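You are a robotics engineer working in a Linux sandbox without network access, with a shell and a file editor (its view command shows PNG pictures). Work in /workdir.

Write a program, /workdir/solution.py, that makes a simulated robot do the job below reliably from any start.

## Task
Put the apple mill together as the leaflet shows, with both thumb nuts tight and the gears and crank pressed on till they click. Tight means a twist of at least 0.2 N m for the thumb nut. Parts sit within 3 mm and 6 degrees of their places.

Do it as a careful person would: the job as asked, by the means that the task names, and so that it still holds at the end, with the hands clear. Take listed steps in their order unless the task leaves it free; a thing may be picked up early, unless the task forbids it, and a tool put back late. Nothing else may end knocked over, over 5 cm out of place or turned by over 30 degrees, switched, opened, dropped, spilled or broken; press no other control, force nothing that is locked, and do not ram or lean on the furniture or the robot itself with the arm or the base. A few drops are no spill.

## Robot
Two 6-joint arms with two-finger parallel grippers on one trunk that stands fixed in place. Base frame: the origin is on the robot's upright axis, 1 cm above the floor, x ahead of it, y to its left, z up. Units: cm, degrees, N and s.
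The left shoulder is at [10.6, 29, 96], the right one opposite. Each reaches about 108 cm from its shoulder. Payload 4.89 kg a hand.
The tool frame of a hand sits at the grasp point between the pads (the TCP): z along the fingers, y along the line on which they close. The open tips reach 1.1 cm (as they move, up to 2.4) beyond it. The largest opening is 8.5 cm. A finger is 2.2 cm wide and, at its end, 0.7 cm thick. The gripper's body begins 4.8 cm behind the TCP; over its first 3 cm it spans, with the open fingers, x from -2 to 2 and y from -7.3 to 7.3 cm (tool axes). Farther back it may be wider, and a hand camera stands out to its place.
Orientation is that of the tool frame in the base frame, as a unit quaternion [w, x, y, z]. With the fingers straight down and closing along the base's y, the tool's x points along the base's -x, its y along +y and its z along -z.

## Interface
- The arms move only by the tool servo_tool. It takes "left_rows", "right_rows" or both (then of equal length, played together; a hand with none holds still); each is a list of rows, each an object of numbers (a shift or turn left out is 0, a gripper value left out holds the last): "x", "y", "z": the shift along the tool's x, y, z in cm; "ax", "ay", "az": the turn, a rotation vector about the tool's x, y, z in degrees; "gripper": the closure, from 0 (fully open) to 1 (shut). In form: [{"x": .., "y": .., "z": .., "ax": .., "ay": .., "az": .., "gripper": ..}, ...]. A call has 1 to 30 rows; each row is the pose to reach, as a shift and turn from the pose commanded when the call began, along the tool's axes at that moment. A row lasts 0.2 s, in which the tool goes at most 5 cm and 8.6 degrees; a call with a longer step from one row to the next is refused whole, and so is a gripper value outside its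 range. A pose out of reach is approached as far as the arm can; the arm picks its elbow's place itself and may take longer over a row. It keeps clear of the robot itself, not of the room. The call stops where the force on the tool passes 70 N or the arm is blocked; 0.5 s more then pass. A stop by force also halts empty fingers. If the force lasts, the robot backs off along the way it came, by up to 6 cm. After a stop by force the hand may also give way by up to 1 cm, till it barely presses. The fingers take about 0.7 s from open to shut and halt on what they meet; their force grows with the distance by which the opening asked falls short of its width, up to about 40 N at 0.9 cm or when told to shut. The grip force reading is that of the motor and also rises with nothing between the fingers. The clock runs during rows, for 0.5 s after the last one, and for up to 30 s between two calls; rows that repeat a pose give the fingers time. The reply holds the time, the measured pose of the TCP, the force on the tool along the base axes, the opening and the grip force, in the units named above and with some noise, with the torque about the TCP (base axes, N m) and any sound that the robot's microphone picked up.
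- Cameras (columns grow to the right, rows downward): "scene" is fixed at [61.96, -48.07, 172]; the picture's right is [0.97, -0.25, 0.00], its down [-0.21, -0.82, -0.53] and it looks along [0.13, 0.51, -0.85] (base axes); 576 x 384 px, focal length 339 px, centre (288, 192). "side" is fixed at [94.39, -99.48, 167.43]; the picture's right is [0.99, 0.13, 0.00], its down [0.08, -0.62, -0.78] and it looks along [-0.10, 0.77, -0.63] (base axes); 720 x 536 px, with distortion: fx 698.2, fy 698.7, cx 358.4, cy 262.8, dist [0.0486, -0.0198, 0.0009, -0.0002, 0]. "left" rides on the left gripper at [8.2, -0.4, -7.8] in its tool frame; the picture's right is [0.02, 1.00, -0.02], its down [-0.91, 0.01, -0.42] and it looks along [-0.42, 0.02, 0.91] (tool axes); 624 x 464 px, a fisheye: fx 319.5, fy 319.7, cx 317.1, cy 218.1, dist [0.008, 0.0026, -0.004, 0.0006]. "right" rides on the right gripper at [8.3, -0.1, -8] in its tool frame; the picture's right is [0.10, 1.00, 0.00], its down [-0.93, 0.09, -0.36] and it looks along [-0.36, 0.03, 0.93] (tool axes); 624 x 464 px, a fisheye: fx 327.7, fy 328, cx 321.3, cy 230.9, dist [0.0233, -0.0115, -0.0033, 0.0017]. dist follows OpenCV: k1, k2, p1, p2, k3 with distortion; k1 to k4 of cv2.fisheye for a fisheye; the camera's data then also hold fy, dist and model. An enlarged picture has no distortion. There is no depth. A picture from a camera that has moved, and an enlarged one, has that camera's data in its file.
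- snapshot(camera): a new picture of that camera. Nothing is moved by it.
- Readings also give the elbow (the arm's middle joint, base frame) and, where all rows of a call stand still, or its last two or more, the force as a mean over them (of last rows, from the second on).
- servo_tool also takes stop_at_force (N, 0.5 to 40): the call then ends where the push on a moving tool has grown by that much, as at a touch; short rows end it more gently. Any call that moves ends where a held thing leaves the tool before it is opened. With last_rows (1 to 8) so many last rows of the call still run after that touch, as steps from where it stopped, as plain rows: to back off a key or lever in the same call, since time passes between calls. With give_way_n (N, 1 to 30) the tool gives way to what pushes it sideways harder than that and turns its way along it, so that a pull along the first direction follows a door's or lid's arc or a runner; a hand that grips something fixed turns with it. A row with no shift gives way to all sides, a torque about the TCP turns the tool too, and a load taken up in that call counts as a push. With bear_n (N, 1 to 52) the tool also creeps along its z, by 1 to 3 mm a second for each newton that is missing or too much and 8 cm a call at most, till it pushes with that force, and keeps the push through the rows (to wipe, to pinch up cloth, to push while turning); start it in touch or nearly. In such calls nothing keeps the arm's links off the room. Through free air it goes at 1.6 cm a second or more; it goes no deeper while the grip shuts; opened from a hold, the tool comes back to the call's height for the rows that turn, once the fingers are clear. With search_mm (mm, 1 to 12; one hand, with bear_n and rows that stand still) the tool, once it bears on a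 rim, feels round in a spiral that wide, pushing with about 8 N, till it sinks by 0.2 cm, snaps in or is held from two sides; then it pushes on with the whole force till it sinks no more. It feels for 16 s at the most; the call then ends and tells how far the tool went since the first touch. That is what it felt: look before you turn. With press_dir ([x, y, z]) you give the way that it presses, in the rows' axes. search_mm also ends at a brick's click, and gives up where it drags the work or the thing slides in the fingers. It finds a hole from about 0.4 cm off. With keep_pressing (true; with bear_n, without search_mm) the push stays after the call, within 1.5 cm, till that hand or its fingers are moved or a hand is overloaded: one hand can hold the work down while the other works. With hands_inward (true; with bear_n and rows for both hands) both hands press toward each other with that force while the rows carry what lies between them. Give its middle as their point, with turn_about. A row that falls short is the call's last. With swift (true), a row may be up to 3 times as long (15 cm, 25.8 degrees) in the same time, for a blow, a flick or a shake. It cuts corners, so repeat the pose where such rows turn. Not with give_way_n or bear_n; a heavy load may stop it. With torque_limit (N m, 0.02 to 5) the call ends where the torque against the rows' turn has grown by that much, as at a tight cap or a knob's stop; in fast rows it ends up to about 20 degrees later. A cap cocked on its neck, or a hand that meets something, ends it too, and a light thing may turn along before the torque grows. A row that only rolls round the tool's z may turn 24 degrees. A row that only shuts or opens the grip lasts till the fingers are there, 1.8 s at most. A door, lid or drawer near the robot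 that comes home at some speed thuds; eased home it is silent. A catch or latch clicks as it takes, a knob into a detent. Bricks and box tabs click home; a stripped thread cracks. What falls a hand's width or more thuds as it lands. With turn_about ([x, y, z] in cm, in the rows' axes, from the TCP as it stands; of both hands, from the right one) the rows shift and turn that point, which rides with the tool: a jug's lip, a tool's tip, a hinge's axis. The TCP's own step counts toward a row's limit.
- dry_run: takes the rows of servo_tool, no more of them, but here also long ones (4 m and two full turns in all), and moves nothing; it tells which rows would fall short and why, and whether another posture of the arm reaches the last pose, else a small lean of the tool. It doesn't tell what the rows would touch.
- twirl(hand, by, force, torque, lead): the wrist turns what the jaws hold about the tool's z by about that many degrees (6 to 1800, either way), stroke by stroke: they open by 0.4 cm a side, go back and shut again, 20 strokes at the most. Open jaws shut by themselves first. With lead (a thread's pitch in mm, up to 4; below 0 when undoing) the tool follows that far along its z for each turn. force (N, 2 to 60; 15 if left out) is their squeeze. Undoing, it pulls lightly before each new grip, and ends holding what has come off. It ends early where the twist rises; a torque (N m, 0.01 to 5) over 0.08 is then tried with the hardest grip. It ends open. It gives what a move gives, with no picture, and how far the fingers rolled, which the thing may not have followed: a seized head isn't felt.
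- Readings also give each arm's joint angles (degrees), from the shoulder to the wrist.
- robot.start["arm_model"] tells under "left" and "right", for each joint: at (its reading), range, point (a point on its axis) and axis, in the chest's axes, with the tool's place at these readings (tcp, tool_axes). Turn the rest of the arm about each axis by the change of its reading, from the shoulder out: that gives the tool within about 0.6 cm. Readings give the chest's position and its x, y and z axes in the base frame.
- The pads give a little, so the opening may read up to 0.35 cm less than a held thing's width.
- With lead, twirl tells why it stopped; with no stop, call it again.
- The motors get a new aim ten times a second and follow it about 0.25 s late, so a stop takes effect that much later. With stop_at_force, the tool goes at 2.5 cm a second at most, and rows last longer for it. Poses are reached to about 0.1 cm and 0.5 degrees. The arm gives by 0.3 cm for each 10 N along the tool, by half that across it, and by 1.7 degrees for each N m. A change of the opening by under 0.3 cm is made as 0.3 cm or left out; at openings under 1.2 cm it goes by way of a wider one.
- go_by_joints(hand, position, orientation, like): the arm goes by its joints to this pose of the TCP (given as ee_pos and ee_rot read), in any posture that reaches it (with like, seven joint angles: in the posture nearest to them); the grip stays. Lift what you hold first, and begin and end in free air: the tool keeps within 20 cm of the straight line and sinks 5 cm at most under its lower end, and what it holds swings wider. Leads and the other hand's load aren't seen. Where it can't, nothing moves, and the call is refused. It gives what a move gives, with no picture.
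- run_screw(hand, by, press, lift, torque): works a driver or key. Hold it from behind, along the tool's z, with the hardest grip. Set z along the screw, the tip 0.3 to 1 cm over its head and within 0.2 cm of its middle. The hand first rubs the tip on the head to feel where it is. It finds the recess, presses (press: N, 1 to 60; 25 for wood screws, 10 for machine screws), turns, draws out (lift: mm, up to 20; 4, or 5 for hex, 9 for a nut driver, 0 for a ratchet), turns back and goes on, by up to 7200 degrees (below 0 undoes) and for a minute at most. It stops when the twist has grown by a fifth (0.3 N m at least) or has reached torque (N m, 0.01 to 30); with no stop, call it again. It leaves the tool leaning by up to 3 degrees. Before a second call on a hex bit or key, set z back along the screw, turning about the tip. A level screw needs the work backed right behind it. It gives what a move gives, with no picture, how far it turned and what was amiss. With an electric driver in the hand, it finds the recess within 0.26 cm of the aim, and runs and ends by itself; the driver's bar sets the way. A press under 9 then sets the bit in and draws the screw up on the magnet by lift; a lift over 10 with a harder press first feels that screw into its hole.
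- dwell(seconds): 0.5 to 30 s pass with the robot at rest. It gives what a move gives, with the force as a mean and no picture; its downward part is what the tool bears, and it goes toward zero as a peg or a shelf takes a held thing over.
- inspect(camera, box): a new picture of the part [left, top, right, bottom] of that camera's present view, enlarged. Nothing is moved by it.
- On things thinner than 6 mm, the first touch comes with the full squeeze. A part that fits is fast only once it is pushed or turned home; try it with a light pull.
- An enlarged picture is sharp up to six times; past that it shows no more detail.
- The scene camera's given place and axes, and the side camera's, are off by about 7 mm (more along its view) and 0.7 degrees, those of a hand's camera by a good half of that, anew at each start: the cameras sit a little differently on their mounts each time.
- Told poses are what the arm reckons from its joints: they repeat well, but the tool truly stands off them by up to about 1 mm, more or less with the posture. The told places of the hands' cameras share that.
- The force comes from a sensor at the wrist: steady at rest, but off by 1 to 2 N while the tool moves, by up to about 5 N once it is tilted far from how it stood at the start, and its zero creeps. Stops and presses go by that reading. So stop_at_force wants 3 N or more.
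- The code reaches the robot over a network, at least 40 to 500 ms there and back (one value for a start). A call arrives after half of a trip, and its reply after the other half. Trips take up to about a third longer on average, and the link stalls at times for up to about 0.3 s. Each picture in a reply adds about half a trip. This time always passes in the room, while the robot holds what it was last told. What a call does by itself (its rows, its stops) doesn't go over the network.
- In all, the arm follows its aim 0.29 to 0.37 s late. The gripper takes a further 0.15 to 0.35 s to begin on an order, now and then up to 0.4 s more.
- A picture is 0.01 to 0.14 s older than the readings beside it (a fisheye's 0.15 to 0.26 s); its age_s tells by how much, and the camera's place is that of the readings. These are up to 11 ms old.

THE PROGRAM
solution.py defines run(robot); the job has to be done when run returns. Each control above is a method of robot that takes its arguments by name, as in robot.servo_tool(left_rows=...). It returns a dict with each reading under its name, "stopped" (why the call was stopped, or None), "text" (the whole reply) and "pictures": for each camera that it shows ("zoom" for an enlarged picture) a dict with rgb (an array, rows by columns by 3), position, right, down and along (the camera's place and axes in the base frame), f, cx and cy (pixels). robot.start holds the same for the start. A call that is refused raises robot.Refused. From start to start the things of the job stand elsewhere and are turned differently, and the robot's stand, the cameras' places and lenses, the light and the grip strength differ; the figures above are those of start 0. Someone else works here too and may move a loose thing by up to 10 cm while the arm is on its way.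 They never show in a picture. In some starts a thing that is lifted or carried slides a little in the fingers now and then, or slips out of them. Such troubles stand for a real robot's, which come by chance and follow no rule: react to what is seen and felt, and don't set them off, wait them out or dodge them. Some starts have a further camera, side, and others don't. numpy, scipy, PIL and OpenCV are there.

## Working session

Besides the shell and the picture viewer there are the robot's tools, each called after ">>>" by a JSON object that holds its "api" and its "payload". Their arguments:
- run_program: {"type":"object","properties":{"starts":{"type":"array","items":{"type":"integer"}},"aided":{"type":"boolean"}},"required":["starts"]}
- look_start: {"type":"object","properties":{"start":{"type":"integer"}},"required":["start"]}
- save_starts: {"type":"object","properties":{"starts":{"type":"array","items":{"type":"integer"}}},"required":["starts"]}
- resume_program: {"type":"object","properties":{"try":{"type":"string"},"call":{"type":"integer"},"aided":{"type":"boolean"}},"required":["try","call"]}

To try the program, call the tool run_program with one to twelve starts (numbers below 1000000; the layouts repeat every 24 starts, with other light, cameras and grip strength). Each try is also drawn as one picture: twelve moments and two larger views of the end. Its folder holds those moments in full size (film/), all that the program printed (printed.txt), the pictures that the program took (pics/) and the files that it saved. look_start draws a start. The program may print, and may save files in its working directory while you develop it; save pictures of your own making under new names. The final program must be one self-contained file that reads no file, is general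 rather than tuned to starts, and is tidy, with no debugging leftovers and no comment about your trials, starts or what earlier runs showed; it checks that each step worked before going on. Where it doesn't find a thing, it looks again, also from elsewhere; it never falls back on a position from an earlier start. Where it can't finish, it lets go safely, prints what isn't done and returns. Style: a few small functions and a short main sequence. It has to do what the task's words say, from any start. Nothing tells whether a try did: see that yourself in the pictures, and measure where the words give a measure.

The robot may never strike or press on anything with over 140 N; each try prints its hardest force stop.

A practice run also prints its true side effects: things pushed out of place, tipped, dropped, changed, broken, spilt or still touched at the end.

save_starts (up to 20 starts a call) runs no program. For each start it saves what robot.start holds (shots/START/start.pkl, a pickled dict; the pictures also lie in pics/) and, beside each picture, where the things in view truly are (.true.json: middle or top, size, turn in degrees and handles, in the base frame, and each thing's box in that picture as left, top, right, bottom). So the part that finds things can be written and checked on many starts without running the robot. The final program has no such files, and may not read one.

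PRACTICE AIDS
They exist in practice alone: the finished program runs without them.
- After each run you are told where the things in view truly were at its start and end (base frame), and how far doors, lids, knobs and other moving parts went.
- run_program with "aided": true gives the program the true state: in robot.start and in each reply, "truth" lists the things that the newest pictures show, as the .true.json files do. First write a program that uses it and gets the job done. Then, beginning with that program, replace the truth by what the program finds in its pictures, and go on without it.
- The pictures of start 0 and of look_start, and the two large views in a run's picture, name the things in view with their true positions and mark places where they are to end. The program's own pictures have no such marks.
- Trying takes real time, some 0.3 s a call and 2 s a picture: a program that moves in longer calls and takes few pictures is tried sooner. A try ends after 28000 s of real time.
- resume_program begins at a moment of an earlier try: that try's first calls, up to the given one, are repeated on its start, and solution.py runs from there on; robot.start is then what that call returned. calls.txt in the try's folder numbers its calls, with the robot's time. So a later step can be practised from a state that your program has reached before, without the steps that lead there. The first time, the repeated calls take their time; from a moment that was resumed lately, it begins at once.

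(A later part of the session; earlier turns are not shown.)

```bash
cd /workdir && cat src/g_bench.py src/h_plan.py
```

```text
# ---------------------------------------------------------------- the bench: what is where, and how to get there

class Thing:
    """`seat` is its pose on the frame once it is fitted; `held` is its pose in the tool that has it by `grip`."""

    def __init__(self, kind, pose):
        self.kind, self.shape, self.pose = kind, kind.shape, pose
        self.seat = self.grip = self.held = None


# Tool poses of the right arm, mirrored for the left: x, y, and turns about z, x and y.
SURVEY = [shift(x, y, 109) @ turn("z", a) @ turn("x", b) @ turn("y", c) @ DOWN for x, y, a, b, c in (
    (80, -30, -100, -15, 25), (78, -72, -90, 0, 15), (66, -60, 10, 25, -10), (70, -44, 130, 10, -10),
    (80, -46, 90, 10, 30), (74, -6, 90, -15, 25), (68, -20, -10, -20, -10))]
VIEWPOINTS = (shift(), shift(-7, -4, 1), shift(-4, 3, 2))
PARKED = shift(40, -68, 113) @ turn("z", -45) @ DOWN
PARKED_JOINTS = posture("right", PARKED)
WORKSPACE = np.array([(42, -94), (132, 94)])
STOCK = (FRAME, HOPPER, GUARD, DISH, ROLLER, REST, BOARD, CRANK, LARGE_GEAR, SMALL_GEAR, BAR, NUT, CRATE)
MOVABLE = (HOPPER, GUARD, DISH, BOARD, CRANK, LARGE_GEAR, SMALL_GEAR, BAR, NUT)
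SEEN = 0.42


def raised(side, T, level):
    """The pose lifted to a level, and drawn toward the shoulder as far as that needs."""
    inward = unit((mirrored(side, shift(*SHOULDER))[:3, 3] - T[:3, 3]) * (1, 1, 0))
    poses = [shift(*(inward * pull + UP * max(0, level - T[2, 3]))) @ T for pull in range(0, 30, 2)]
    return next((U for U in poses if posture(side, U)[2] > 14), None)


class Bench:
    def __init__(self, robot):
        self.arms = [Arm(robot, side) for side in HANDS]
        self.things, self.viewpoints = [], itertools.cycle(VIEWPOINTS)
        self.table = self.tabletop = self.frame = self.workplace = None

    def all(self, kind):
        return [thing for thing in self.things if thing.kind is kind]

    def fitted(self):
        return [thing for thing in self.things if thing.seat is not None]

    def loose(self):
        """The parts that may be moved out of the way."""
        return [thing for thing in self.things if thing.kind in MOVABLE and thing.seat is None]

    def imagine(self, gone, added=()):
        bench = copy.copy(self)
        bench.things = [thing for thing in self.things if thing not in gone] + list(added)
        return bench

    def besides(self, *things):
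        return [(thing.shape, thing.pose) for thing in self.things if thing not in things]

    def other(self, arm):
        return self.arms[arm is self.arms[0]]

    def put(self, thing, T):
        """Notes a thing's new pose; the frame and the fitted parts go along with each other."""
        thing.pose = T
        if thing.seat is not None:
            self.frame.pose = T @ inv(thing.seat)
        for part in self.fitted():
            part.pose = self.frame.pose @ part.seat

    def room(self, arm, T, opening, part=None, held=None, enough=1.0, alone=False):
        """The least gap round the arm with its tool at T, about to take a part or holding it.

        If it works alone, the other arm counts as parked."""
        q, fingers, other = posture(arm.side, T), jaws(round(opening, 1)), self.other(arm)
        if np.isnan(q).any() or apply(T, fingers.corners)[:, 2].min() < self.table + 0.1:
            return -1.0
        balls, radii = arm_balls(arm.side, q)
        if (balls[WRIST, 0] - radii[WRIST]).min() < TRUNK_FRONT:
            return -1.0
        shapes = [(fingers, T), (arm.housing, T)] + ([] if held is None else [(part.shape, T @ held)])
        gaps = [enough, (balls[:, 2] - radii).min() - self.table - 1]
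        gaps += [apply(P, shape.corners)[:, 2].min() - self.table for shape, P in shapes[1:]]
        there = mirrored(other.side, PARKED) if alone else other.pose
        for shape, P in self.besides(part) + [(jaws(round(other.opening, 1)), there), (other.housing, there)]:
            gaps += [gap(*moving, shape, P, enough) for moving in shapes]
            gaps.append(shape.closest(apply(inv(P), balls[LOWER_ARM]), enough + 5.5) - 5.5)
            if min(gaps) < -0.3:
                return -1.0
        their, sizes = arm_balls(other.side, PARKED_JOINTS if alone else other.joints)
        gaps.append((norm(balls[:, None] - their, axis=2) - radii[:, None] - sizes).min() - 2)
        return min(gaps + [shape.closest(apply(inv(P), their), enough + 8) - 8 for shape, P in shapes])

    def route(self, arm, goal, opening):
        """The lowest way to the goal that keeps well clear of everything, and above where loose parts may be put."""
        load, start = arm.load, arm.aim
        lowest = apply(load.held, load.shape.corners) if load else jaws(0).corners
        floor = self.table + 10 + max(-(lowest @ T[2, :3]).min() for T in (start, goal))
        for margin, level in itertools.product((2.5, 0.8), np.arange(floor, self.table + 48, 4)):
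            a, b = raised(arm.side, start, level), raised(arm.side, goal, level)
            if a is None or b is None:
                continue
            across = sweep(arm.side, posture(arm.side, a), posture(arm.side, b))
            legs = straight(start, a, 2) + straight(b, goal, 2)
            needs = [min(norm((T - end)[:axes, 3]) for end in (start, goal))
                     for poses, axes in ((across, 3), (legs, 2)) for T in poses]
            if all(self.room(arm, T, opening, load, load and load.held, 2.6) > min(margin, 0.35 * need - 0.3)
                   for T, need in zip(across + legs, needs)):
                return straight(start, a) + [a] + across + straight(b, goal) + [goal] * 2
        raise Trouble(f"there is no free way for the {arm.side} arm")

    def travel(self, arm, goal, opening=None):
        if not arm.follow(self.route(arm, goal, max(arm.opening, opening or 0)), opening):
            raise Trouble(f"the {arm.side} arm was {arm.stopped}")
        if arm.load:
            self.put(arm.load, arm.pose @ arm.load.held)

    def park(self, arm):
        goal = mirrored(arm.side, PARKED)
        if self.table is None:
            arm.follow(sweep(arm.side, arm.joints, posture(arm.side, goal)))
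        elif apart(arm.pose, goal)[0] > 2:
            self.travel(arm, goal)

    def measure(self, thing, views, sigma, coarse=True):
        found = fit(thing.shape, thing.pose, views, sigma, self.besides(thing), coarse)
        log('    fit', thing.kind.name, round(found.score, 2), found.count, numbers(inv(thing.pose) @ found.pose))  #dbg
        drawn(views, thing, found, self.besides(thing))  #dbg
        return found

    def confirm(self, thing, view, sigma):
        found = self.measure(thing, [view], sigma)
        if found.score < SEEN:
            raise Trouble(f"the {thing.kind.name} is not where it was")
        self.put(thing, found.pose)

    def tour(self):
        """Pictures of the whole table from high above it, each time from somewhat different places."""
        views, aside = [], next(self.viewpoints)
        for arm in self.arms[::-1]:
            self.park(self.other(arm))
            for T in SURVEY:
                way = sweep(arm.side, arm.joints, posture("right", aside @ T))
                arm.follow(way + way[-1:] * 2, WIDEST)
                views.append(arm.look())
        return views

    def survey(self):
        """Looks over the table, and finds whatever is new or no longer where it was."""
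        views = self.tour()
        if self.table is None:
            self.get_bearings(views)
        top = TopView(views, *WORKSPACE, self.table)
        self.forget_moved(views, [thing for thing in self.things if thing.seat is None and thing.kind is not LEAFLET])
        self.look_for(FRAME, top)
        if not self.all(FRAME):
            raise Trouble("the frame is not to be seen")
        self.frame = self.all(FRAME)[0]
        self.put(self.frame, self.frame.pose)
        for kind in STOCK:
            self.look_for(kind, top)

    def get_bearings(self, views):
        corrections, points = calibrate(views)
        for arm in self.arms:
            arm.correction = corrections[arm.side]
        over = ((points[:, :2] > WORKSPACE[0]) & (points[:, :2] < WORKSPACE[1])).all(1) & (points[:, 2] > 40)
        self.table = commonest(points[over, 2], 0.12)
        self.tabletop = find_table(TopView(views, *WORKSPACE, self.table), points)
        self.things = [Thing(LEAFLET, T) for T in find_leaflet(views, points, self.table)]

    def forget_moved(self, views, things):
        for thing in things:
            found = self.measure(thing, best_views(views, thing.shape, thing.pose), lying(thing.pose, 0.1, 1), False)
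            if found.score < SEEN:
                self.things.remove(thing)

    def look_for(self, kind, top):
        kinds = [LONG_ROLLER, SHORT_ROLLER] if kind is ROLLER else [kind] * kind.count
        for thing in self.things:
            if thing.kind in kinds:
                kinds.remove(thing.kind)
        others, poses = self.besides(*self.fitted() * (kind is FRAME)), []
        for found in candidates(top, kind, others, 2 + 2 * len(kinds)) if kinds else ():
            free = is_free(kind.shape, found.pose, others + [(kind.shape, T) for T in poses])
            if found.score > SEEN and free and len(poses) < len(kinds):
                poses.append(found.pose)
                log('found', kind.name, round(found.score, 2), found.pose[:3, 3], round(heading(found.pose)))  #dbg
        finds = tell_rollers(top.views, kinds, poses, others) if kind is ROLLER else zip(kinds, poses)
        self.things += [Thing(*find) for find in finds]
# ---------------------------------------------------------------- choosing arms, grips and places

BACK, PLAY, RELEASE, STOPOVER = 9.0, 1.6, 0.8, 7.0

# One arm takes a part at `start` and brings it to `end`; `direct` is False if that is only a stopover.
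Plan = namedtuple("Plan", "cost arm part grip start end direct")
NO_PLAN = Plan(np.inf, *[None] * 6)

# Poses that will do for a part, the way by which it leaves them, the hands that may be used,
# how far it is turned on there, and whether it takes a firm grip.
Goal = namedtuple("Goal", "poses way hands twist firm", defaults=[3 * UP, HANDS, 0, False])

# The room that the mill takes up while it is built, and the room that the hands need round it.
MILL = Kind("mill", Shape([box(span(11), (-12, 9.5), (0, 1.8)), box(span(8.2), (-11, 8), (1.8, 16.7)),
                           box(span(3.5), (8, 9.65), span(0.6, AXLE_HEIGHT))]))
BALL = Shape(lathe((-5.5, 4), (-3, 6), (3, 6), (5.5, 4)))
WORKROOM = Shape([box(span(13), (-14, 11.5), (0, 20)), box(span(10), (-26, 19), (5, 20))])


class Holds:
    """The ways for an arm to hold a part at a goal; the fingers open by `play` there."""

    def __init__(self, bench, arm, part, goal, play=PLAY):
        self.bench, self.arm, self.part, self.way, self.play, self.judged = bench, arm, part, goal.way, play, {}
        self.poses = (np.array(goal.poses)[:, None] @ part.kind.alike).reshape(-1, 4, 4)
        tools = self.poses @ np.array([grip.pose for grip in part.kind.grips])[:, None]
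        lean = np.degrees(np.arccos(np.clip(-tools[..., 2, 2], -1, 1)))
        costs = np.where((lean < (3 if goal.twist else 72)) & (arm.side in goal.hands), (lean / 30) ** 2, np.inf)
        onward = [tools @ turn("z", angle) for angle in range(0, goal.twist + 1, 20)]
        costs += np.max([strain(arm.side, T) for T in (tools @ shift(z=-BACK), shift(*goal.way) @ tools, *onward)], 0)
        costs[[goal.firm and grip.cost >= ROUGH for grip in part.kind.grips]] = np.inf
        self.bounds = dict(zip(part.kind.grips, costs))

    def crowding(self, grip, P):
        """How near the hand comes to other things there: 0 if far, infinite if it might touch."""
        T, wide, least = P @ grip.pose, grip.width + self.play, 1.0
        if gap(self.arm.housing, T, self.part.shape, P) < 0.5:
            return np.inf
        stations = [(T, wide), (T, grip.width), (T @ shift(z=-2), wide), (T @ shift(z=-5), wide),
                    (shift(*self.way / 3) @ T, grip.width), (shift(*self.way) @ T, grip.width), (T @ shift(z=-BACK), wide)]
        for U, opening in stations:
            least = min(least, self.bench.room(self.arm, U, opening, self.part, alone=True))
            if least < 0.15:
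                return np.inf
        rolls = posture(self.arm.side, np.array([U for U, _ in stations]))[:, 5]
        return 4 * (1 - least) ** 2 if np.ptp(rolls) < 90 else np.inf

    def best(self, grip):
        """The cost and the part's pose for the best use of one grip."""
        if grip not in self.judged:
            best, bounds = (np.inf, None), self.bounds[grip]
            for p in np.argsort(bounds):
                if bounds[p] >= best[0] - 0.2:
                    break
                best = min(best, (bounds[p] + self.crowding(grip, self.poses[p]), self.poses[p]), key=first)
            self.judged[grip] = best
        return self.judged[grip]


def best_carry(takes, puts):
    """The best hand and grip with which to both take a part and put it down."""
    best = NO_PLAN
    options = [(take.bounds[grip].min() + put.bounds[grip].min() + grip.cost, grip, take, put)
               for take, put in zip(takes, puts) for grip in take.bounds]
    for bound, grip, take, put in sorted(options, key=first):
        if bound >= best.cost - 0.2:
            break
        cost, start = take.best(grip)
        if cost < best.cost:
            more, end = put.best(grip)
            best = min(best, Plan(cost + more + grip.cost, take.arm, take.part, grip, start, end, True), key=first)
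    return best


def free_spots(bench, part, middle, keep_out=(), room=2.0):
    """Poses on the table, nearest to `middle` first, where the part has room round it."""
    grid = np.mgrid[48:105:3, -75:76:3].reshape(2, -1).T
    stances = [T for T in part.kind.stances if apply(T, part.shape.corners)[:, 2].min() < 0.2]
    period = 360 / sum(part.kind.alike[:, 2, 2] > 0.999)
    random, others, used = np.random.default_rng(0), [*bench.besides(part), *keep_out], set()
    for x, y in grid[np.argsort(norm(grid - middle, axis=1))]:
        if any(math.dist((x, y), place) < 5 for place in used):
            continue
        for stance, yaw in itertools.product(stances, np.arange(random.uniform(0, min(60, period)), period, 60)):
            T = shift(x, y, bench.table) @ turn("z", yaw) @ stance
            if on_table(bench.tabletop, apply(T, part.shape.corners), 3) and all(gap(part.shape, T, *o, room) >= room for o in others):
                used.add((x, y))
                yield T


def both_hands(bench, part, goal, play=PLAY):
    return [Holds(bench, arm, part, goal, play) for arm in bench.arms]


def can_hold(hands, most=np.inf):
    return any(holds.best(grip)[0] < most for holds in hands for grip in holds.bounds)


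def can_take(bench, part):
    return can_hold(both_hands(bench, part, Goal([part.pose])), 9)


def plan_carry(bench, part, goal):
    """Brings the part to the goal, or else to the first of one or two stopovers on the table."""
    takes, puts = both_hands(bench, part, Goal([part.pose])), both_hands(bench, part, goal, RELEASE)
    best, reached, leading = best_carry(takes, puts), [], []
    spots = free_spots(bench, part, (68, 0.3 * goal.poses[0][1, 3])) if can_hold(takes) and can_hold(puts) else ()
    for count, spot in zip(range(200), spots):
        if best.cost < STOPOVER + 2 + count / 6:
            break
        there = both_hands(bench, part, Goal([spot]))
        leg, onward = best_carry(takes, there)._replace(direct=False), best_carry(there, puts).cost
        best = min(best, leg._replace(cost=leg.cost + STOPOVER + onward), key=first)
        reached.append((leg.cost, there, leg))
        leading.append((onward, there))
    for (cost, here, leg), (onward, there) in itertools.product(sorted(reached, key=first)[:40], sorted(leading, key=first)[:10]):
        cost += 2 * STOPOVER + onward
        if cost < best.cost - STOPOVER:
            best = min(best, leg._replace(cost=cost + best_carry(here, there).cost), key=first)
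    return best


def rear_arm(bench, F):
    """The arm on the side to which the frame turns its back."""
    return bench.arms[int(F[1, 1] < 0)]


def plan_prop(bench, F, x, alone=False):
    """A pose for the shut fingers 1 cm behind the back wall, under the shaft at x."""
    arm, tips, options = rear_arm(bench, F), box(span(PAD / 2), span(0.75), span(0, tip_reach(0))).low, []
    for swing, lean, roll in itertools.product(range(-60, 61, 10), (50, 35, 65), range(0, 360, 30)):
        T = turn("z", swing) @ turn("x", -lean) @ DOWN @ turn("z", roll)
        ends = apply(T, tips)
        T = F @ shift(x - ends[:, 0].mean(), WALL + 1.9 - ends[:, 1].min(), 7.5 - ends[:, 2].mean()) @ T
        options.append((strain(arm.side, T) + (swing / 30) ** 2 + 0.3 * (roll % 90 > 0), T))
    return next((T for cost, T in sorted(options, key=first) if cost < 9
                 and all(bench.room(arm, U, 0, alone=alone) > 0.9 for U in (T, T @ shift(z=-4)))), None)


def workplaces(bench):
    """Poses for the frame, the best first, at which one arm can work at its front and the other at its back.

    With each come the loose parts that lie in the way."""
    frame = bench.frame
    poses = np.array([frame.pose] + [shift(x, y, bench.table) @ turn("z", yaw) for x in range(62, 90, 2)
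                                     for y in range(-32, 33, 2) for yaw in (-30, -15, 0, 15, 165, 180, 195, 210)])
    seats = np.array([apply(T, circle(WALL, 4)) for T in poses])
    reach = np.hypot(seats[..., 0] - SHOULDER[0], abs(seats[..., 1]) + SHOULDER[1]).max(1)
    outward, across = -poses[:, 0, 1], abs(poses[:, 1, 3])
    costs = (np.maximum([reach - 77, across - 20, 20 * outward], 0) ** 2).sum(0) / 16
    costs[1:] += 2 + norm(poses[1:, :3, 3] - frame.pose[:3, 3], axis=1) / 20
    corners = np.array([apply(T, frame.shape.corners) for T in poses])
    costs[(reach > 84.5) | (outward > 0.3) | (outward < -0.6) | ~on_table(bench.tabletop, corners, 0)] = np.inf
    things, blocks = [thing for thing in bench.things if thing is not frame], []
    for thing in things:
        points = np.unique((2 * apply(thing.pose, thing.shape.skin)[:, :2]).round(), axis=0) / 2
        local = (points - poses[:, None, :2, 3]) @ poses[:, :2, :2] - frame.shape.middle[:2]
        gaps = (abs(local) - (11, 10.75)).max(2).min(1) - 2 * (thing.kind is LEAFLET)
        clearing = 1.5 + thing.shape.radius / 5 if thing.kind in MOVABLE else np.inf
        blocks.append(gaps < 1.5)
        costs += np.where(gaps < 1.5, clearing, np.maximum(5 - gaps, 0) ** 2 / 16)
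    for k in np.argsort(costs)[:np.isfinite(costs).sum()]:
        log('workplace', poses[k][:3, 3], round(heading(poses[k])), round(costs[k], 1), round(reach[k], 1), [thing.kind.name for thing, block in zip(things, blocks) if block[k] and k])  #dbg
        yield poses[k], [thing for thing, block in zip(things, blocks) if k and block[k]]


def rollers(F):
    """The kinds of roller and the x of their shafts; the hand has room for the second only if it is the near one."""
    return [(LONG_ROLLER, AXLE), (SHORT_ROLLER, -AXLE)][::1 if F[0, 0] > 0 else -1]


def plan_workplace(bench):
    """The best workplace at which the whole job can be done, and the parts that have to be moved first."""
    frame, loose = bench.frame, bench.loose()
    bare, parts = bench.imagine(loose), [thing for thing in bench.things if thing.kind.grips]
    takes, empty, roundabout = both_hands(bare, frame, Goal([frame.pose])), bare.imagine([frame]), []
    for place, blockers in workplaces(bench):
        then = bench.imagine([part for part in parts if part.kind is not rollers(place)[1][0]], [Thing(MILL, place)])
        if any(plan_prop(then, place, s * AXLE, alone=True) is None for s in SIDES):
            continue
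        last = then.imagine([], [Thing(HOPPER, place @ shift(z=HOPPER_HEIGHT))])
        blockers += [part for part in parts
                     if part not in [frame, *blockers] and not can_take(last if part.kind is GUARD else then, part)]
        if all(part in loose and can_take(empty, part) for part in blockers):
            direct = np.allclose(place, frame.pose) or best_carry(takes, both_hands(bare, frame, Goal([place]))).cost < 6
            if direct and all(can_take(bare, part) for part in blockers):
                return place, blockers
            roundabout.append((place, blockers))
    if not roundabout:
        raise Trouble("there is no place to work on the frame")
    return roundabout[0]
```

```bash
cd /workdir && cat src/i_steps.py src/j_main.py
```

```text
# ---------------------------------------------------------------- carrying parts

def pinched(part, place, angle):
    """Uncertainty of a held part, in its own axes: it can only slide along the pads."""
    closing = abs(part.held[1, :3])
    return np.r_[place * (1 - closing) + 0.05 * closing, 0.6 * (1 - closing) + angle * closing]


def take(bench, plan):
    arm, part, grip = plan.arm, plan.part, plan.grip
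    log('plan', part.kind.name, arm.side, round(plan.cost, 1), 'direct' if plan.direct else 'stopover', plan.end[:3, 3], 'tool z', (plan.start @ grip.pose)[:3, 2], (plan.end @ grip.pose)[:3, 2])  #dbg
    bench.park(bench.other(arm))
    bench.put(part, plan.start)
    bench.travel(arm, part.pose @ grip.pose @ shift(z=-BACK), grip.width + PLAY)
    bench.confirm(part, arm.look(), lying(part.pose, 0.3, 15 / part.shape.radius))
    T = part.pose @ grip.pose
    if not (arm.slide(T @ shift(z=-5)) and arm.slide(T, 0.5, stop_at_force=6)):
        raise Trouble(f"the fingers met something on their way to the {part.kind.name}")
    arm.open(0)
    if abs(arm.opening - grip.width) > min(0.45, 0.5 * grip.width):
        raise Trouble(f"the fingers missed the {part.kind.name}")
    along_pads = motion(numbers(inv(arm.pose) @ T) * (1, 0, 1, 0, 1, 0))
    arm.load, part.grip, part.held = part, grip, along_pads @ inv(grip.pose)
    if not arm.slide(shift(z=3) @ arm.aim, 0.5, stop_at_force=35 if part.kind is FRAME else 16):
        let_go(bench, arm)
        raise Trouble(f"the {part.kind.name} is caught on something")
    bench.put(part, arm.pose @ part.held)


def see_load(bench, arm, view):
    """Measures how the load sits in the fingers; it may have slid in them."""
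    part = arm.load
    bench.put(part, arm.pose @ part.held)
    still = bench.measure(part, [view], pinched(part, 0.08, 0.5), coarse=False)
    slid = bench.measure(part, [view], pinched(part, 0.5, 5))
    if slid.count > 40 and slid.score > still.score + min(0.15, 1.8 / math.sqrt(slid.count)):
        log('    SLID')  #dbg
        bench.put(part, slid.pose)
        part.held = inv(arm.pose) @ part.pose


def let_go(bench, arm):
    part, arm.load = arm.load, None
    bench.put(part, arm.pose @ part.held)
    arm.open(max(arm.opening, part.grip.width + RELEASE))
    arm.slide(arm.aim @ shift(z=-BACK))


def set_down(bench, arm, spot):
    part = arm.load
    bench.travel(arm, shift(z=3) @ spot @ inv(part.held))
    see_load(bench, arm, arm.look())
    T = spot @ inv(part.held)
    if arm.slide(shift(z=0.6) @ T, 0.5, stop_at_force=6):
        arm.slide(shift(z=-0.8) @ T, 0.1, stop_at_force=14 if part.kind is FRAME else 4)
    let_go(bench, arm)
    bench.put(part, spot)
    bench.confirm(part, arm.look(), lying(spot, 0.3, 15 / part.shape.radius))


def fetch(bench, part, goal, depth=0):
    """Gets the part into a hand that can bring it to the goal."""
    for _ in range(5):
        plan = plan_carry(bench, part, goal)
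        if plan is NO_PLAN:
            make_room(bench, part, goal, depth)
            continue
        take(bench, plan)
        if plan.direct:
            return plan
        set_down(bench, plan.arm, plan.end)
    raise Trouble(f"the {part.kind.name} can't be brought to its place")


def make_room(bench, part, goal, depth):
    """Moves aside a neighbour that keeps the hands from the part or from its goal."""
    ends = [(part.shape, T) for T in (part.pose, goal.poses[0])]
    near = sorted((thing for thing in bench.loose() + [bench.frame] * (not bench.fitted()) if thing is not part),
                  key=lambda thing: min(gap(*end, thing.shape, thing.pose, 30) for end in ends) + 30 * (thing is bench.frame))
    for count, thing in enumerate(near if depth < 3 else (), 1):
        plan = plan_carry(bench.imagine(near[:count]), part, goal)
        if plan is not NO_PLAN:
            keep_out = [(part.shape, plan.end), (WORKROOM, bench.workplace)]
            for T in (plan.start @ plan.grip.pose, plan.end @ plan.grip.pose):
                balls = arm_balls(plan.arm.side, posture(plan.arm.side, T))[0][LOWER_ARM]
                keep_out += [(jaws(WIDEST), T), (plan.arm.housing, T), *((BALL, shift(*ball)) for ball in balls)]
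            return move_aside(bench, thing, keep_out, depth + 1)
    raise Trouble(f"there is no way to move the {part.kind.name}")


def move_aside(bench, part, keep_out, depth=0):
    """Puts the part down elsewhere, with as much room round it as can be had."""
    for room in (8, 4, 2, 1.2):
        goal = Goal(list(itertools.islice(free_spots(bench, part, (70, part.pose[1, 3]), keep_out, room), 30)))
        if goal.poses and plan_carry(bench, part, goal).cost < STOPOVER:
            break
    if not goal.poses:
        raise Trouble(f"there is no room for the {part.kind.name}")
    plan = fetch(bench, part, goal, depth)
    set_down(bench, plan.arm, plan.end)


def stand_frame(bench):
    """Stands the frame where both arms can work on it, after moving the parts that it would cover or hem in."""
    bench.workplace, blockers = plan_workplace(bench)
    for part in blockers:
        move_aside(bench, part, [(WORKROOM, bench.workplace)])
    if not np.allclose(bench.workplace, bench.frame.pose):
        plan = fetch(bench, bench.frame, Goal([bench.workplace]))
        set_down(bench, plan.arm, plan.end)


def empty_hand(bench, arm):
    """Puts down what the hand holds, or draws it back from what it may stand round, and parks it."""
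    part = arm.load
    if part:
        for spot in itertools.islice(free_spots(bench, part, arm.pose[:2, 3]), 300):
            cost, end = Holds(bench, arm, part, Goal([spot]), RELEASE).best(part.grip)
            if cost < 9:
                set_down(bench, arm, end)
                break
    elif bench.table and arm.pose[2, 3] < bench.table + 28 and bench.room(arm, arm.pose, arm.opening, enough=2) < 2:
        arm.open(arm.opening + RELEASE)
        arm.slide(arm.aim @ shift(z=-5), 0.5, stop_at_force=10)
    bench.park(arm)


# ---------------------------------------------------------------- fitting parts

OUT = np.array([0.0, -1.0, 0.0])
FIRST_TURN = 120
STANDING = np.array([0.2, 0.2, 0.08, 0.2, 0.2, 0.6])

# The kind of part, where it goes on the frame, and the way out from there. So far along that way it is
# well clear of the frame (entry), about to touch it (hover), and as far in as it goes freely (stop).
Seat = namedtuple("Seat", "kind pose way entry hover stop", defaults=[0.0])


def prop(bench, x):
    """Sets the shut fingers against the back wall, behind a shaft, so that the frame can't give way."""
    F = bench.frame.pose
    arm, T = rear_arm(bench, F), plan_prop(bench, F, x)
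    if T is None:
        raise Trouble("the other hand can't get behind the frame")
    arm.open(0)
    bench.travel(arm, T @ shift(z=-4))
    arm.slide(T, 0.5, stop_at_force=5)
    arm.slide(shift(*F[:3, :3] @ OUT * 2.4) @ T, 0.1, stop_at_force=4)


class Fitting:
    """A held part on its way into its seat."""

    def __init__(self, bench, plan, seat):
        self.bench, self.arm, self.part, self.seat = bench, plan.arm, plan.part, seat
        self.place, self.arm.clicked = inv(bench.frame.pose) @ plan.end, False
        self.landmark = bench.all(HOPPER)[0] if seat.kind is GUARD else bench.frame

    def tool(self, distance):
        return self.bench.frame.pose @ shift(*self.seat.way * distance) @ self.place @ inv(self.part.held)

    def distance(self):
        return (inv(self.bench.frame.pose) @ self.arm.pose @ self.part.held - self.place)[:3, 3] @ self.seat.way

    def inward(self):
        return self.bench.frame.pose[:3, :3] @ -self.seat.way

    def sight(self, slack=1):
        view = self.arm.look()
        see_load(self.bench, self.arm, view)
        self.bench.confirm(self.landmark, view, STANDING * (slack, slack, 1, 1, 1, slack))

    def line_up(self):
        self.bench.travel(self.arm, self.tool(self.seat.entry))
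        self.sight(2)
        for _ in range(3):
            self.arm.slide(self.tool(self.seat.hover), 0.5, stop_at_force=6)
            self.sight()
            log('    hover off', numbers(inv(self.tool(self.seat.hover) @ self.part.held) @ self.part.pose))  #dbg
            if np.less(apart(self.part.pose, self.tool(self.seat.hover) @ self.part.held), (0.1, 0.55)).all():
                break

    def is_in(self):
        log('    distance', round(self.distance(), 2))  #dbg
        return self.distance() < self.seat.stop + 0.18

    def withdraw(self):
        """Draws the part out again; False if it holds fast."""
        way = self.inward() * min(0, self.distance() - self.seat.entry)
        return self.arm.slide(shift(*way) @ self.arm.aim, 0.15, stop_at_force=4 if self.seat.stop else 10)

    def insert(self):
        for attempt in range(3):
            self.line_up()
            checkpoint(self.bench, 'hover ' + self.part.kind.name)  #dbg
            self.arm.slide(self.tool(self.seat.stop - 0.3), 0.2 if self.seat.way is UP else 0.12, stop_at_force=6)
            if attempt or not self.is_in():
                self.arm.feel(self.inward())
            self.sight()
            if self.is_in() and (self.part.kind is not NUT or self.start_thread()):
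                return
            self.withdraw()
        raise Trouble(f"the {self.part.kind.name} doesn't go into its place")

    def start_thread(self):
        """Turns the nut on without letting go of it, and tries it with a light pull."""
        nut, held = shift(z=-0.12) @ self.arm.pose @ self.part.held, self.part.held
        self.arm.follow([nut @ turn("z", -angle) @ inv(held) for angle in range(0, FIRST_TURN + 1, 8)])
        self.arm.slide(self.arm.pose)
        return not self.withdraw() and self.is_in()

    def tighten(self):
        self.place = self.place @ turn("z", -FIRST_TURN)
        height, self.part.held = self.distance(), inv(self.part.grip.pose)
        self.arm.open(self.part.grip.width + RELEASE)
        self.arm.slide(self.tool(height), 0.2)
        for _ in range(5):
            self.arm.call("twirl", hand=self.arm.side, by=1800, torque=0.35, lead=1.25)
            if "torque asked for" in self.arm.stopped and self.distance() < height - 0.3:
                return
        let_go(self.bench, self.arm)
        raise Trouble("the thumb nut doesn't come tight")

    def push(self, force, way):
        """Pushes harder and harder till the part clicks home, but with no more force and no farther than this."""
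        start, before = self.arm.pose, self.arm.force
        for depth in np.arange(0.4, 5.5, 0.25):
            if self.arm.clicked or apart(start, self.arm.pose)[0] > way or norm(self.arm.force - before) > force:
                break
            self.arm.slide(shift(*self.inward() * depth) @ start)
        self.arm.slide(self.arm.pose)

    def press(self):
        self.push(9, 0.3)
        if not self.arm.clicked:
            helper = self.bench.other(self.arm)
            self.sight(2)
            prop(self.bench, self.place[0, 3])
            self.push(56, 2.8)
            helper.slide(shift(*self.inward() * 1.5) @ helper.aim @ shift(z=-3), 1)
        if not self.arm.clicked and self.withdraw():
            raise Trouble(f"the {self.part.kind.name} doesn't click home")

    def leave(self):
        """Lets go, and checks that the part sits in its place."""
        bench, part = self.bench, self.part
        let_go(bench, self.arm)
        view, part.seat = self.arm.look(), self.place
        bench.confirm(self.landmark, view, STANDING * (3, 3, 1, 1, 1, 3))
        found = bench.measure(part, [view], (0.15, 0.15, 0.15, 1.5, 1.5, 1.5))
        log('   seated', part.kind.name, round(found.score, 2), numbers(inv(part.pose) @ found.pose))  #dbg
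        if part.kind is SMALL_GEAR:
            part.seat = part.seat @ turn("z", heading(inv(part.pose) @ found.pose))
        elif not self.seat.stop and (found.score < SEEN or np.greater(apart(part.pose, found.pose), (0.4, 5)).any()):
            part.seat, part.pose = None, found.pose
            raise Trouble(f"the {part.kind.name} doesn't sit in its place")
        checkpoint(bench, 'done ' + part.kind.name)  #dbg


def mount(bench, seat):
    """Fits the part for this seat; of two alike, it takes the one that lies more to the seat's side."""
    if any(part.kind is seat.kind and apart(part.seat, seat.pose)[0] < 2 for part in bench.fitted()):
        return
    F = bench.frame.pose
    loose = [part for part in bench.all(seat.kind) if part.seat is None]
    if not loose:
        raise Trouble(f"the {seat.kind.name} is not to be seen")
    part = max(loose, key=lambda part: part.pose[1, 3] * (F @ seat.pose - F)[1, 3])
    goal = Goal([F @ seat.pose], F[:3, :3] @ seat.way * seat.entry, HANDS if seat.way is UP else [bench.other(rear_arm(bench, F)).side],
                FIRST_TURN * (seat.kind is NUT), True)
    for thing in bench.loose() if seat.way is OUT else ():
        if thing.kind in (HOPPER, CRANK) and thing is not part and gap(thing.shape, thing.pose, WORKROOM, F) < 0:
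            move_aside(bench, thing, [(WORKROOM, F)])
    fitting = Fitting(bench, fetch(bench, part, goal), seat)
    try:
        fitting.insert()
        if seat.kind is NUT:
            fitting.tighten()
        elif seat.way is OUT:
            fitting.press()
    except Trouble:
        if fitting.arm.load:
            fitting.withdraw()
        raise
    fitting.leave()
# ---------------------------------------------------------------- the job

def on_shaft(x, y):
    return shift(x, y, AXLE_HEIGHT) @ turn("x", 90)


def meshing(small):
    """The large gear's place, turned so that its teeth go between those of the small one."""
    angle = heading(turn("x", -90) @ small.seat)
    return on_shaft(AXLE, -8.15) @ turn("z", (180 - 12 * angle) / 16)


def seats(bench):
    """The leaflet's steps in their order; each is worked out when its turn has come."""
    yield Seat(DISH, shift(z=1.45), UP, 13, 1.2)
    yield from (Seat(kind, shift(x, 0, AXLE_HEIGHT), UP, 5.5, 1.8) for kind, x in rollers(bench.frame.pose))
    yield from (Seat(BOARD, shift(6.6 * s, 0, 8.05), UP, 7.1, 4.5) for s in SIDES)
    yield from (Seat(BAR, shift(0, WALL * s, WALL_TOP), UP, 5.2, 2.55) for s in SIDES)
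    yield from (Seat(NUT, shift(0, WALL * s, 13.35), UP, 4, 1.35, 0.78) for s in SIDES)
    yield Seat(SMALL_GEAR, on_shaft(-AXLE, -8.15), OUT, 6, 3.1, 0.2)
    yield Seat(LARGE_GEAR, meshing(bench.all(SMALL_GEAR)[0]), OUT, 8, 5.4, 0.2)
    yield Seat(CRANK, on_shaft(AXLE, -11.1), OUT, 5.3, 2.4, 0.2)
    yield Seat(HOPPER, shift(z=HOPPER_HEIGHT), UP, 5.2, 2.7)
    yield Seat(GUARD, bench.all(HOPPER)[0].seat @ shift(z=7.2), UP, 4.5, 1.7)


def clear_hands(bench):
    for arm in sorted(bench.arms, key=lambda arm: arm.load is not None):
        empty_hand(bench, arm)


def persist(bench, step, *arguments):
    """Does a step; after a mishap it clears the hands, looks over the table and begins the step anew."""
    for attempt in range(5):
        try:
            if attempt or bench.frame is None:
                clear_hands(bench)
                bench.survey()
                checkpoint(bench, 'survey')  #dbg
            step(bench, *arguments)
            return True
        except Trouble as trouble:
            log('TROUBLE', trouble)  #dbg
            print(f"Mishap: {trouble}.")
    return False


def finish(bench):
    """Leaves both hands empty and clear; a load with no free way to a place is lowered where it is."""
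    for arm in sorted(bench.arms, key=lambda arm: arm.load is not None):
        with suppress(Trouble):
            empty_hand(bench, arm)
        with suppress(Trouble):
            if arm.load:
                arm.slide(shift(z=bench.table - arm.pose[2, 3]) @ arm.aim, 0.4, stop_at_force=4)
                let_go(bench, arm)
            bench.park(arm)


def run(robot):
    bench = Bench(robot)
    done = persist(bench, stand_frame) and all(persist(bench, mount, seat) for seat in seats(bench))
    finish(bench)
    fitted = [part.kind for part in bench.fitted()]
    missing = [kind.name for kind in PARTS if fitted.count(kind) < kind.count]
    print("The mill is put together." if done else f"Not fitted: {', '.join(missing)}.")
```

```bash
cd /workdir && cat src/d_arm.py src/c_vision.py
```

```text
# ---------------------------------------------------------------- the arms

HANDS = ("left", "right")
MIRROR = np.diag([1.0, -1, 1, 1])
SHOULDER = np.array([6.0, -42.0, 96.0])
UPPER_ARM, FOREARM, WRIST_ASIDE, WRIST_AHEAD, HAND_LENGTH = 42.5, 39.2, 13.35, 10.0, 24.2
JOINT_RANGE = np.array([(-120, 120), (-90, 110), (3, 162), (-65, 270), (10, 170), (-175, 175)])


def mirrored(side, T):
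    """The left arm is the mirror image of the right one."""
    return T if side == "right" else MIRROR @ T @ MIRROR


def links(q):
    upper = shift(*SHOULDER) @ turn("z", q[0]) @ turn("y", q[1])
    lower = upper @ shift(z=UPPER_ARM) @ turn("y", q[2])
    wrist = lower @ shift(0, WRIST_ASIDE, FOREARM) @ turn("y", -q[3])
    return upper, lower, wrist, wrist @ shift(WRIST_AHEAD) @ turn("x", 90 - q[4])


def tool_pose(side, q):
    return mirrored(side, links(q)[3] @ turn("z", -q[5]) @ shift(z=-HAND_LENGTH) @ DOWN)


def posture(side, T):
    """Joint angles for a tool pose, or for an array of them; NaN where the arm can't take it."""
    T = mirrored(side, T)
    x, y, z = np.moveaxis(T[..., :3, 3] - HAND_LENGTH * T[..., :3, 2] - SHOULDER, -1, 0)
    with np.errstate(invalid="ignore"):
        pan = np.arctan2(y, x) - np.arcsin(WRIST_ASIDE / np.hypot(x, y))
        c, s = np.cos(pan)[..., None], np.sin(pan)[..., None]
        ahead, aside = c * T[..., 0, :3] + s * T[..., 1, :3], c * T[..., 1, :3] - s * T[..., 0, :3]
        pitch = np.arctan2(-ahead[..., 2], -T[..., 2, 2])
        a = np.sqrt(x * x + y * y - WRIST_ASIDE ** 2) - WRIST_AHEAD * np.cos(pitch)
        b = z + WRIST_AHEAD * np.sin(pitch)
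        elbow = np.arccos((a * a + b * b - UPPER_ARM ** 2 - FOREARM ** 2) / (2 * UPPER_ARM * FOREARM))
        lift = np.arctan2(a, b) - np.arctan2(FOREARM * np.sin(elbow), UPPER_ARM + FOREARM * np.cos(elbow))
        q = np.degrees(np.stack([pan, lift, elbow, lift + elbow - pitch, np.arccos(aside[..., 2]),
                                 np.arctan2(aside[..., 0], aside[..., 1])], -1))
    return np.where(((q > JOINT_RANGE[:, 0]) & (q < JOINT_RANGE[:, 1])).all(-1, keepdims=True), q, np.nan)


def strain(side, T):
    """How awkward a tool pose is for the arm: 0 at ease, infinite near a limit."""
    _, _, elbow, _, bend, roll = np.moveaxis(posture(side, T), -1, 0)
    excess = np.maximum([(abs(elbow - 85) - 51) / 19, (abs(bend - 90) - 40) / 27, (abs(roll) - 135) / 32], 0)
    return np.where((excess < 1).all(0), 3 * (excess ** 2).sum(0), np.inf)


# For each link, the balls (x, y, z, radius) that cover it.
LINK_BALLS = [np.array(balls, float) for balls in (
    [(0, 13.8, z, 7) for z in range(0, 44, 7)] + [(0, 6, UPPER_ARM, 7)],
    [(0, 0, z, 6.5 if z < 6 else 5.3) for z in range(0, 41, 5)] + [(0, 5, FOREARM, 5.3)],
    [(x, 0, 0, 5.2) for x in (-2, 2, 6)],
    [(0, 0, z, 5) for z in (2, -2, -6)] + [(0, 0, -10, 4.5)])]
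LOWER_ARM, WRIST, TRUNK_FRONT = slice(-15, None), slice(-9, None), 16


def arm_balls(side, q):
    middles = np.vstack([apply(T, balls[:, :3]) for T, balls in zip(links(q), LINK_BALLS)])
    return middles * (1, 1 if side == "right" else -1, 1), np.vstack(LINK_BALLS)[:, 3]


@lru_cache(None)
def jaws(opening):
    """The gripper up to its flange, in the tool frame."""
    half, tip = opening / 2, tip_reach(opening)
    levels = [(tip, PAD / 2, half, half + 0.75), (tip - 3.8, PAD / 2, half, half + 1.35),
              (tip - 4.8, 1.95, half - 0.4, half + 2.8), (-6.2 - 0.2 * opening, 1.95, 0, 6.2 + 0.17 * opening),
              (-10.3, 1.95, 0, 5.0 + 0.3 * opening)]
    outlines = [box(span(x), (inner, outer), (z, z)).low for z, x, inner, outer in levels]
    finger = [Solid(a, b) for a, b in zip(outlines, outlines[1:])]
    return Shape(twice(finger) + [box(span(1.95), span(4.2), (-7, -4.8)), box(span(3.2), span(3.8), (-10.3, -7.5))])


def housing(camera):
    """The flange, the camera and their fittings, in the tool frame."""
    x, y, z = camera[:3, 3]
    strut = Solid(box((2, 4), span(1.3), (-13, -13)).low, box(span(1.4, x + 0.6), span(1.3, y), (z - 2.4, z - 2.4)).low)
    return Shape(lathe((-15, 4.1), (-10.3, 3.9)) + [strut, box((-5.6, -3), span(1.8), (-12.2, -8.2))]
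                 + placed(camera, [box(span(1.5), span(1.5), (-3.2, 0.1))]))


def straight(A, B, step=4.5, angle=8.0):
    """The poses along the straight way from A to B."""
    distance, degrees = apart(A, B)
    count = max(1, math.ceil(max(distance / step, degrees / angle)))
    return [between(A, B, k / count) for k in range(1, count + 1)]


def sweep(side, a, b):
    """The tool's poses while the joints go evenly from one posture to another."""
    count = 1
    while True:
        poses = [tool_pose(side, a + (b - a) * k / count) for k in range(count + 1)]
        excess = (np.array([apart(A, B) for A, B in zip(poses, poses[1:])]) / (4.4, 7.6)).max()
        if excess <= 1:
            return poses[1:]
        count = max(count + 1, int(count * excess))


class Trouble(Exception):
    """A step didn't go as planned."""


class Arm:
    """One arm: its readings, its moves and its camera. `load` is the thing in its fingers."""

    def __init__(self, robot, side):
        self.robot, self.side = robot, side
        self.mounts, self.correction, self.load, self.clicked = [], np.eye(4), None, False
        self.read(robot.start)
        self.aim = self.pose
        self.look()
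        self.housing = housing(self.mount)

    def read(self, reply):
        w, x, y, z = reply[self.side + "_ee_rot"]
        self.pose = pose(Rotation.from_quat([x, y, z, w]).as_matrix(), reply[self.side + "_ee_pos"])
        self.joints = np.delete(reply[self.side + "_joint angles"], 2)
        self.opening = reply[self.side + "_gripper_width"]
        self.force = np.array(reply[self.side + "_contact_force"])
        self.stopped = reply["stopped"] or ""
        self.clicked |= bool(re.search("heard.*(snap|click)", reply["text"]))
        self.text = reply["text"]  #dbg

    def call(self, tool, aim=None, **arguments):
        """Runs one of the robot's tools; rows count from its aim, which the readings show only roughly."""
        try:
            self.read(getattr(self.robot, tool)(**arguments))
        except self.robot.Refused as refusal:
            raise Trouble(f"a move was refused ({refusal})") from refusal
        lag = np.zeros(6) if aim is None or self.stopped else numbers(inv(self.pose) @ aim)
        give = np.repeat((0.04, 0.2), 3) * max(1, norm(self.force) - 2)
        self.aim = self.pose @ motion(np.clip(lag, -give, give))
        trace(self, tool, aim, arguments)  #dbg
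        if self.load and self.opening < 0.5 * self.load.grip.width:
            part, self.load = self.load, None
            raise Trouble(f"the {part.kind.name} slipped out of the fingers")

    def follow(self, poses, opening=None, **options):
        """Leads the tool through the poses; False if it was stopped on the way."""
        rows = [T for A, B in zip([self.aim, *poses], poses) for T in straight(A, B, 4.8, 8.4)]
        grip = {} if opening is None else {"gripper": float(np.clip(1 - opening / WIDEST, 0, 1))}
        while rows:
            count = len(list(itertools.takewhile(lambda T: apart(self.aim, T)[1] < 170, rows[:30])))
            steps = [dict(zip(("x", "y", "z", "ax", "ay", "az"), numbers(inv(self.aim) @ T).tolist()), **grip)
                     for T in rows[:count]]
            self.call("servo_tool", rows[count - 1], **{self.side + "_rows": steps}, **options)
            if self.stopped:
                return False
            rows = [T for B in rows[count:count + 1] for T in straight(self.aim, B, 4.8, 8.4)] + rows[count + 1:]
        return True

    def slide(self, T, step=2.5, opening=None, **options):
        return self.follow(straight(self.aim, T, step, 2 * step + 1) + [T], opening, **options)

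    def open(self, opening):
        self.follow([self.aim], opening)

    def feel(self, direction):
        """Bears lightly in that direction and feels round for a way in."""
        self.call("servo_tool", **{self.side + "_rows": [{}] * 3}, bear_n=8, search_mm=3,
                  press_dir=(direction @ self.pose[:3, :3]).tolist())

    def look(self):
        reply = self.robot.snapshot(camera=self.side)
        picture = reply["pictures"][self.side]
        self.mounts.append(numbers(inv(self.pose) @ camera_pose(picture)))
        self.mount = motion(trim_mean(self.mounts, 0.25))
        self.pose = camera_pose(picture) @ inv(self.mount)
        blind = jaws(round(self.opening, 1)), inv(self.mount @ self.correction)
        keep(self, picture, reply)  #dbg
        return View(picture, self.correction, [blind], self.side)
# ---------------------------------------------------------------- fitting shapes to pictures

def camera_pose(picture):
    axes = np.array([picture["right"], picture["down"], picture["along"]], float).T
    return pose(Rotation.from_matrix(axes).as_matrix(), picture["position"])


class View:
    """A picture, its lens, and the camera's pose; `blinds` are the shapes that ride in front of it."""

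    def __init__(self, picture, correction=np.eye(4), blinds=(), hand=None):
        self.told, self.hand, self.blinds = camera_pose(picture), hand, blinds
        self.pose = self.told @ correction
        self.rgb = np.asarray(picture["rgb"])
        self.size = np.array(self.rgb.shape[1::-1])
        self.f = np.array([picture["f"], picture.get("fy", picture["f"])])
        self.centre = np.array([picture["cx"], picture["cy"]]) - 0.5
        self.model, self.dist = picture.get("model"), picture.get("dist")

    @cached_property
    def image(self):
        """Smoothed, on a scale on which an edge is about as strong in shade as in light."""
        return np.log(cv2.GaussianBlur(np.float32(self.rgb), (0, 0), 0.7) + 40)

    def project(self, points, field=1.6):
        """Pixels of points in the base frame; those outside the lens's field land far off."""
        p = (np.asarray(points, float) - self.pose[:3, 3]) @ self.pose[:3, :3]
        xy = p[:, :2] / np.maximum(p[:, 2:], 1e-3)
        r = norm(xy, axis=1, keepdims=True) + 1e-9
        if self.model == "fisheye":
            t = np.arctan(r)
            xy = xy / r * t * np.polyval([*self.dist[::-1], 1], t * t)
        return np.where(r < field, xy * self.f + self.centre, -1e4)

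    def rays(self, pixels):
        """Directions of pixels of the fisheye, in the camera's axes."""
        xy = cv2.fisheye.undistortPoints(((pixels - self.centre) / self.f)[None], np.eye(3), np.float64(self.dist))[0]
        return unit(np.c_[xy, np.ones(len(xy))])

    def holds(self, pixels, rim=4):
        return ((pixels > rim) & (pixels < self.size - 1 - rim)).all(1)

    @cached_property
    def mask(self):
        """Where the gripper doesn't block the view."""
        mask = np.ones(self.size[::-1], np.uint8)
        for shape, T in self.blinds:
            for solid in shape.solids:
                pixels = self.project(apply(self.pose @ T, np.vstack(solid[:2])), 1e4)
                cv2.fillConvexPoly(mask, cv2.convexHull(np.int32(pixels)), 0)
        return mask

    def clear(self, points):
        """Which far points lie in the picture and beside the gripper."""
        pixels = self.project(points)
        columns, rows = np.clip(pixels, 0, self.size - 1).astype(int).T
        return self.holds(pixels) & (self.mask[rows, columns] > 0)

    def sees(self, points, things):
        """Which points lie in the picture with none of the (shape, pose) things in front."""
        seen = self.holds(self.project(points))
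        eye = self.pose[:3, 3]
        for shape, T in [*things, *((shape, self.pose @ T) for shape, T in self.blinds)]:
            rays, middle = unit(points - eye), apply(T, shape.middle) - eye
            near = seen & (norm(np.cross(rays, middle), axis=1) < shape.radius)
            if near.any():
                seen[near] = ~shape.hides(apply(inv(T), points[near]), apply(inv(T), eye))
        return seen

    def edges(self, shape, T, others=()):
        """The shape's visible edge samples, in its own frame."""
        edges = shape.edges(apply(inv(T), self.pose[:3, 3]))
        points = apply(T, edges[:, :3])
        across = norm(np.cross(unit(points - self.pose[:3, 3]), edges[:, 3:] @ T[:3, :3].T), axis=1)
        return edges[self.sees(points, [(shape, T), *others]) & (across > 0.3)]


class Scan:
    """The picture's edge strength along a short line across each of a shape's edge samples."""

    def __init__(self, view, edges, T, sigma=None, reach=6):
        points = edges[:, :3]
        self.pixels = view.project(apply(T, points))
        along = unit(view.project(apply(T, points + 0.01 * edges[:, 3:])) - self.pixels)
        self.normals = np.c_[-along[:, 1], along[:, 0]]
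        moved = [view.project(apply(T @ motion(v), points)) - self.pixels for v in np.eye(6) * 0.01]
        self.slopes = np.clip(np.einsum("kni,ni->nk", moved, self.normals) / 0.01, -500, 500)
        if sigma is not None:
            reach = int(np.clip(2.5 * np.percentile(norm(self.slopes * sigma, axis=1), 90), reach, 90))
        self.reach = reach
        lines = self.pixels[:, None] + np.arange(-reach - 1, reach + 2)[:, None] * self.normals[:, None]
        strips = [cv2.remap(view.image, np.float32(lines + k * along[:, None]), None, cv2.INTER_LINEAR,
                            borderMode=cv2.BORDER_REPLICATE) for k in (-2, -1, 0, 1, 2)]
        mean, ends = sum(strips) / 5, (strips[4] + strips[3] - strips[1] - strips[0])[:, 1:-1] / 6
        self.strength = np.maximum(norm(mean[:, 2:] - mean[:, :-2], axis=2) / 2 - norm(ends, axis=2), 0)
        self.peaks = (self.strength >= ndimage.maximum_filter1d(self.strength, 5, axis=1)) \
            * self.strength ** 2 / (self.strength ** 2 + 0.04 ** 2)
        self.peaks[:, [0, -1]] = 0

    def nearest(self, width):
        """Offset (pixels) and quality (0 to 1) of the best edge near each sample."""
        offsets = np.arange(-self.reach, self.reach + 1)
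        best = np.clip((self.peaks * np.exp(-0.5 * (offsets / width) ** 2)).argmax(1), 1, 2 * self.reach - 1)
        rows = np.arange(len(best))
        a, b, c = (self.strength[rows, best + k] for k in (-1, 0, 1))
        return offsets[best] + np.clip((c - a) / (2 * (2 * b - a - c) + 1e-6), -0.5, 0.5), self.peaks[rows, best]

    def support(self):
        offsets, quality = self.nearest(1.5)
        return quality * np.exp(-0.5 * (offsets / 1.2) ** 2)

    def votes(self, moves, blur):
        """How well each of many small moves of the shape lays its edges on the picture's."""
        width = max(1.0, float(np.median(norm(self.slopes * blur, axis=1))))
        spread = ndimage.grey_dilation(self.peaks, size=(1, 2 * round(width / 2) + 1))
        spread = np.pad(ndimage.gaussian_filter1d(spread, width * 0.7, axis=1), ((0, 0), (1, 1)))
        rows = np.arange(0, len(spread), len(spread) // 250 + 1)
        columns = np.clip((moves @ self.slopes[rows].T + self.reach + 1.5).astype(int), 0, 2 * self.reach + 2)
        return spread[rows, columns].mean(1) * len(spread)


# A fitted pose, the share of its edges that the pictures bear out, their number, and the weight of the fit.
Fit = namedtuple("Fit", "pose score count weight")


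def search(scans, sigma, offset):
    """The move, within sigma of the expected pose, that the scans vote for most."""
    random = np.random.default_rng(0)
    total = sum(len(scan.pixels) for scan in scans)
    moves = random.normal(size=(1500, 6)) * sigma
    moves[0] = 0
    for share in (0.3, 0.15, 0.07):
        votes = sum(scan.votes(moves, sigma * share) for scan in scans) / total
        best = moves[np.argsort(0.004 * (((moves + offset) / sigma) ** 2).sum(1) - votes)[:30]]
        moves = np.vstack([best, np.repeat(best, 25, 0) + random.normal(size=(750, 6)) * sigma * share * 0.7])
    return best[0]


def fit(shape, expected, views, sigma, others=(), coarse=True):
    """Lays the shape's edges on those of the pictures; sigma tells how far off it may be, in its own axes."""
    sigma, T, weight = np.array(sigma, float), expected, np.zeros((6, 6))

    def visible():
        return [(view, edges) for view in views for edges in [view.edges(shape, T, others)] if len(edges) > 5]

    for share in (1.0, 0.3) if coarse else ():
        scans = [Scan(view, edges, T, sigma * share) for view, edges in visible()]
        if scans:
            T = T @ motion(search(scans, sigma * share, numbers(inv(expected) @ T) * share))
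    seen = visible()
    if not seen:
        return Fit(expected, 0.0, 0, weight)
    for width in (3.0, 2.0, 1.5, 1.2, 1.0, 1.0):
        weight, pull = np.zeros((6, 6)), -numbers(inv(expected) @ T) / sigma ** 2
        for view, edges in seen:
            scan = Scan(view, edges, T)
            offsets, quality = scan.nearest(width)
            weighted = scan.slopes.T * quality / (1 + (offsets / width) ** 2) ** 2 * 0.3
            weight, pull = weight + weighted @ scan.slopes, pull + weighted @ offsets
        T = T @ motion(np.linalg.solve(weight + np.diag(sigma ** -2), pull))
    support = np.concatenate([Scan(view, edges, T).support() for view, edges in seen])
    return Fit(T, float(support.mean()), len(support), weight)
```

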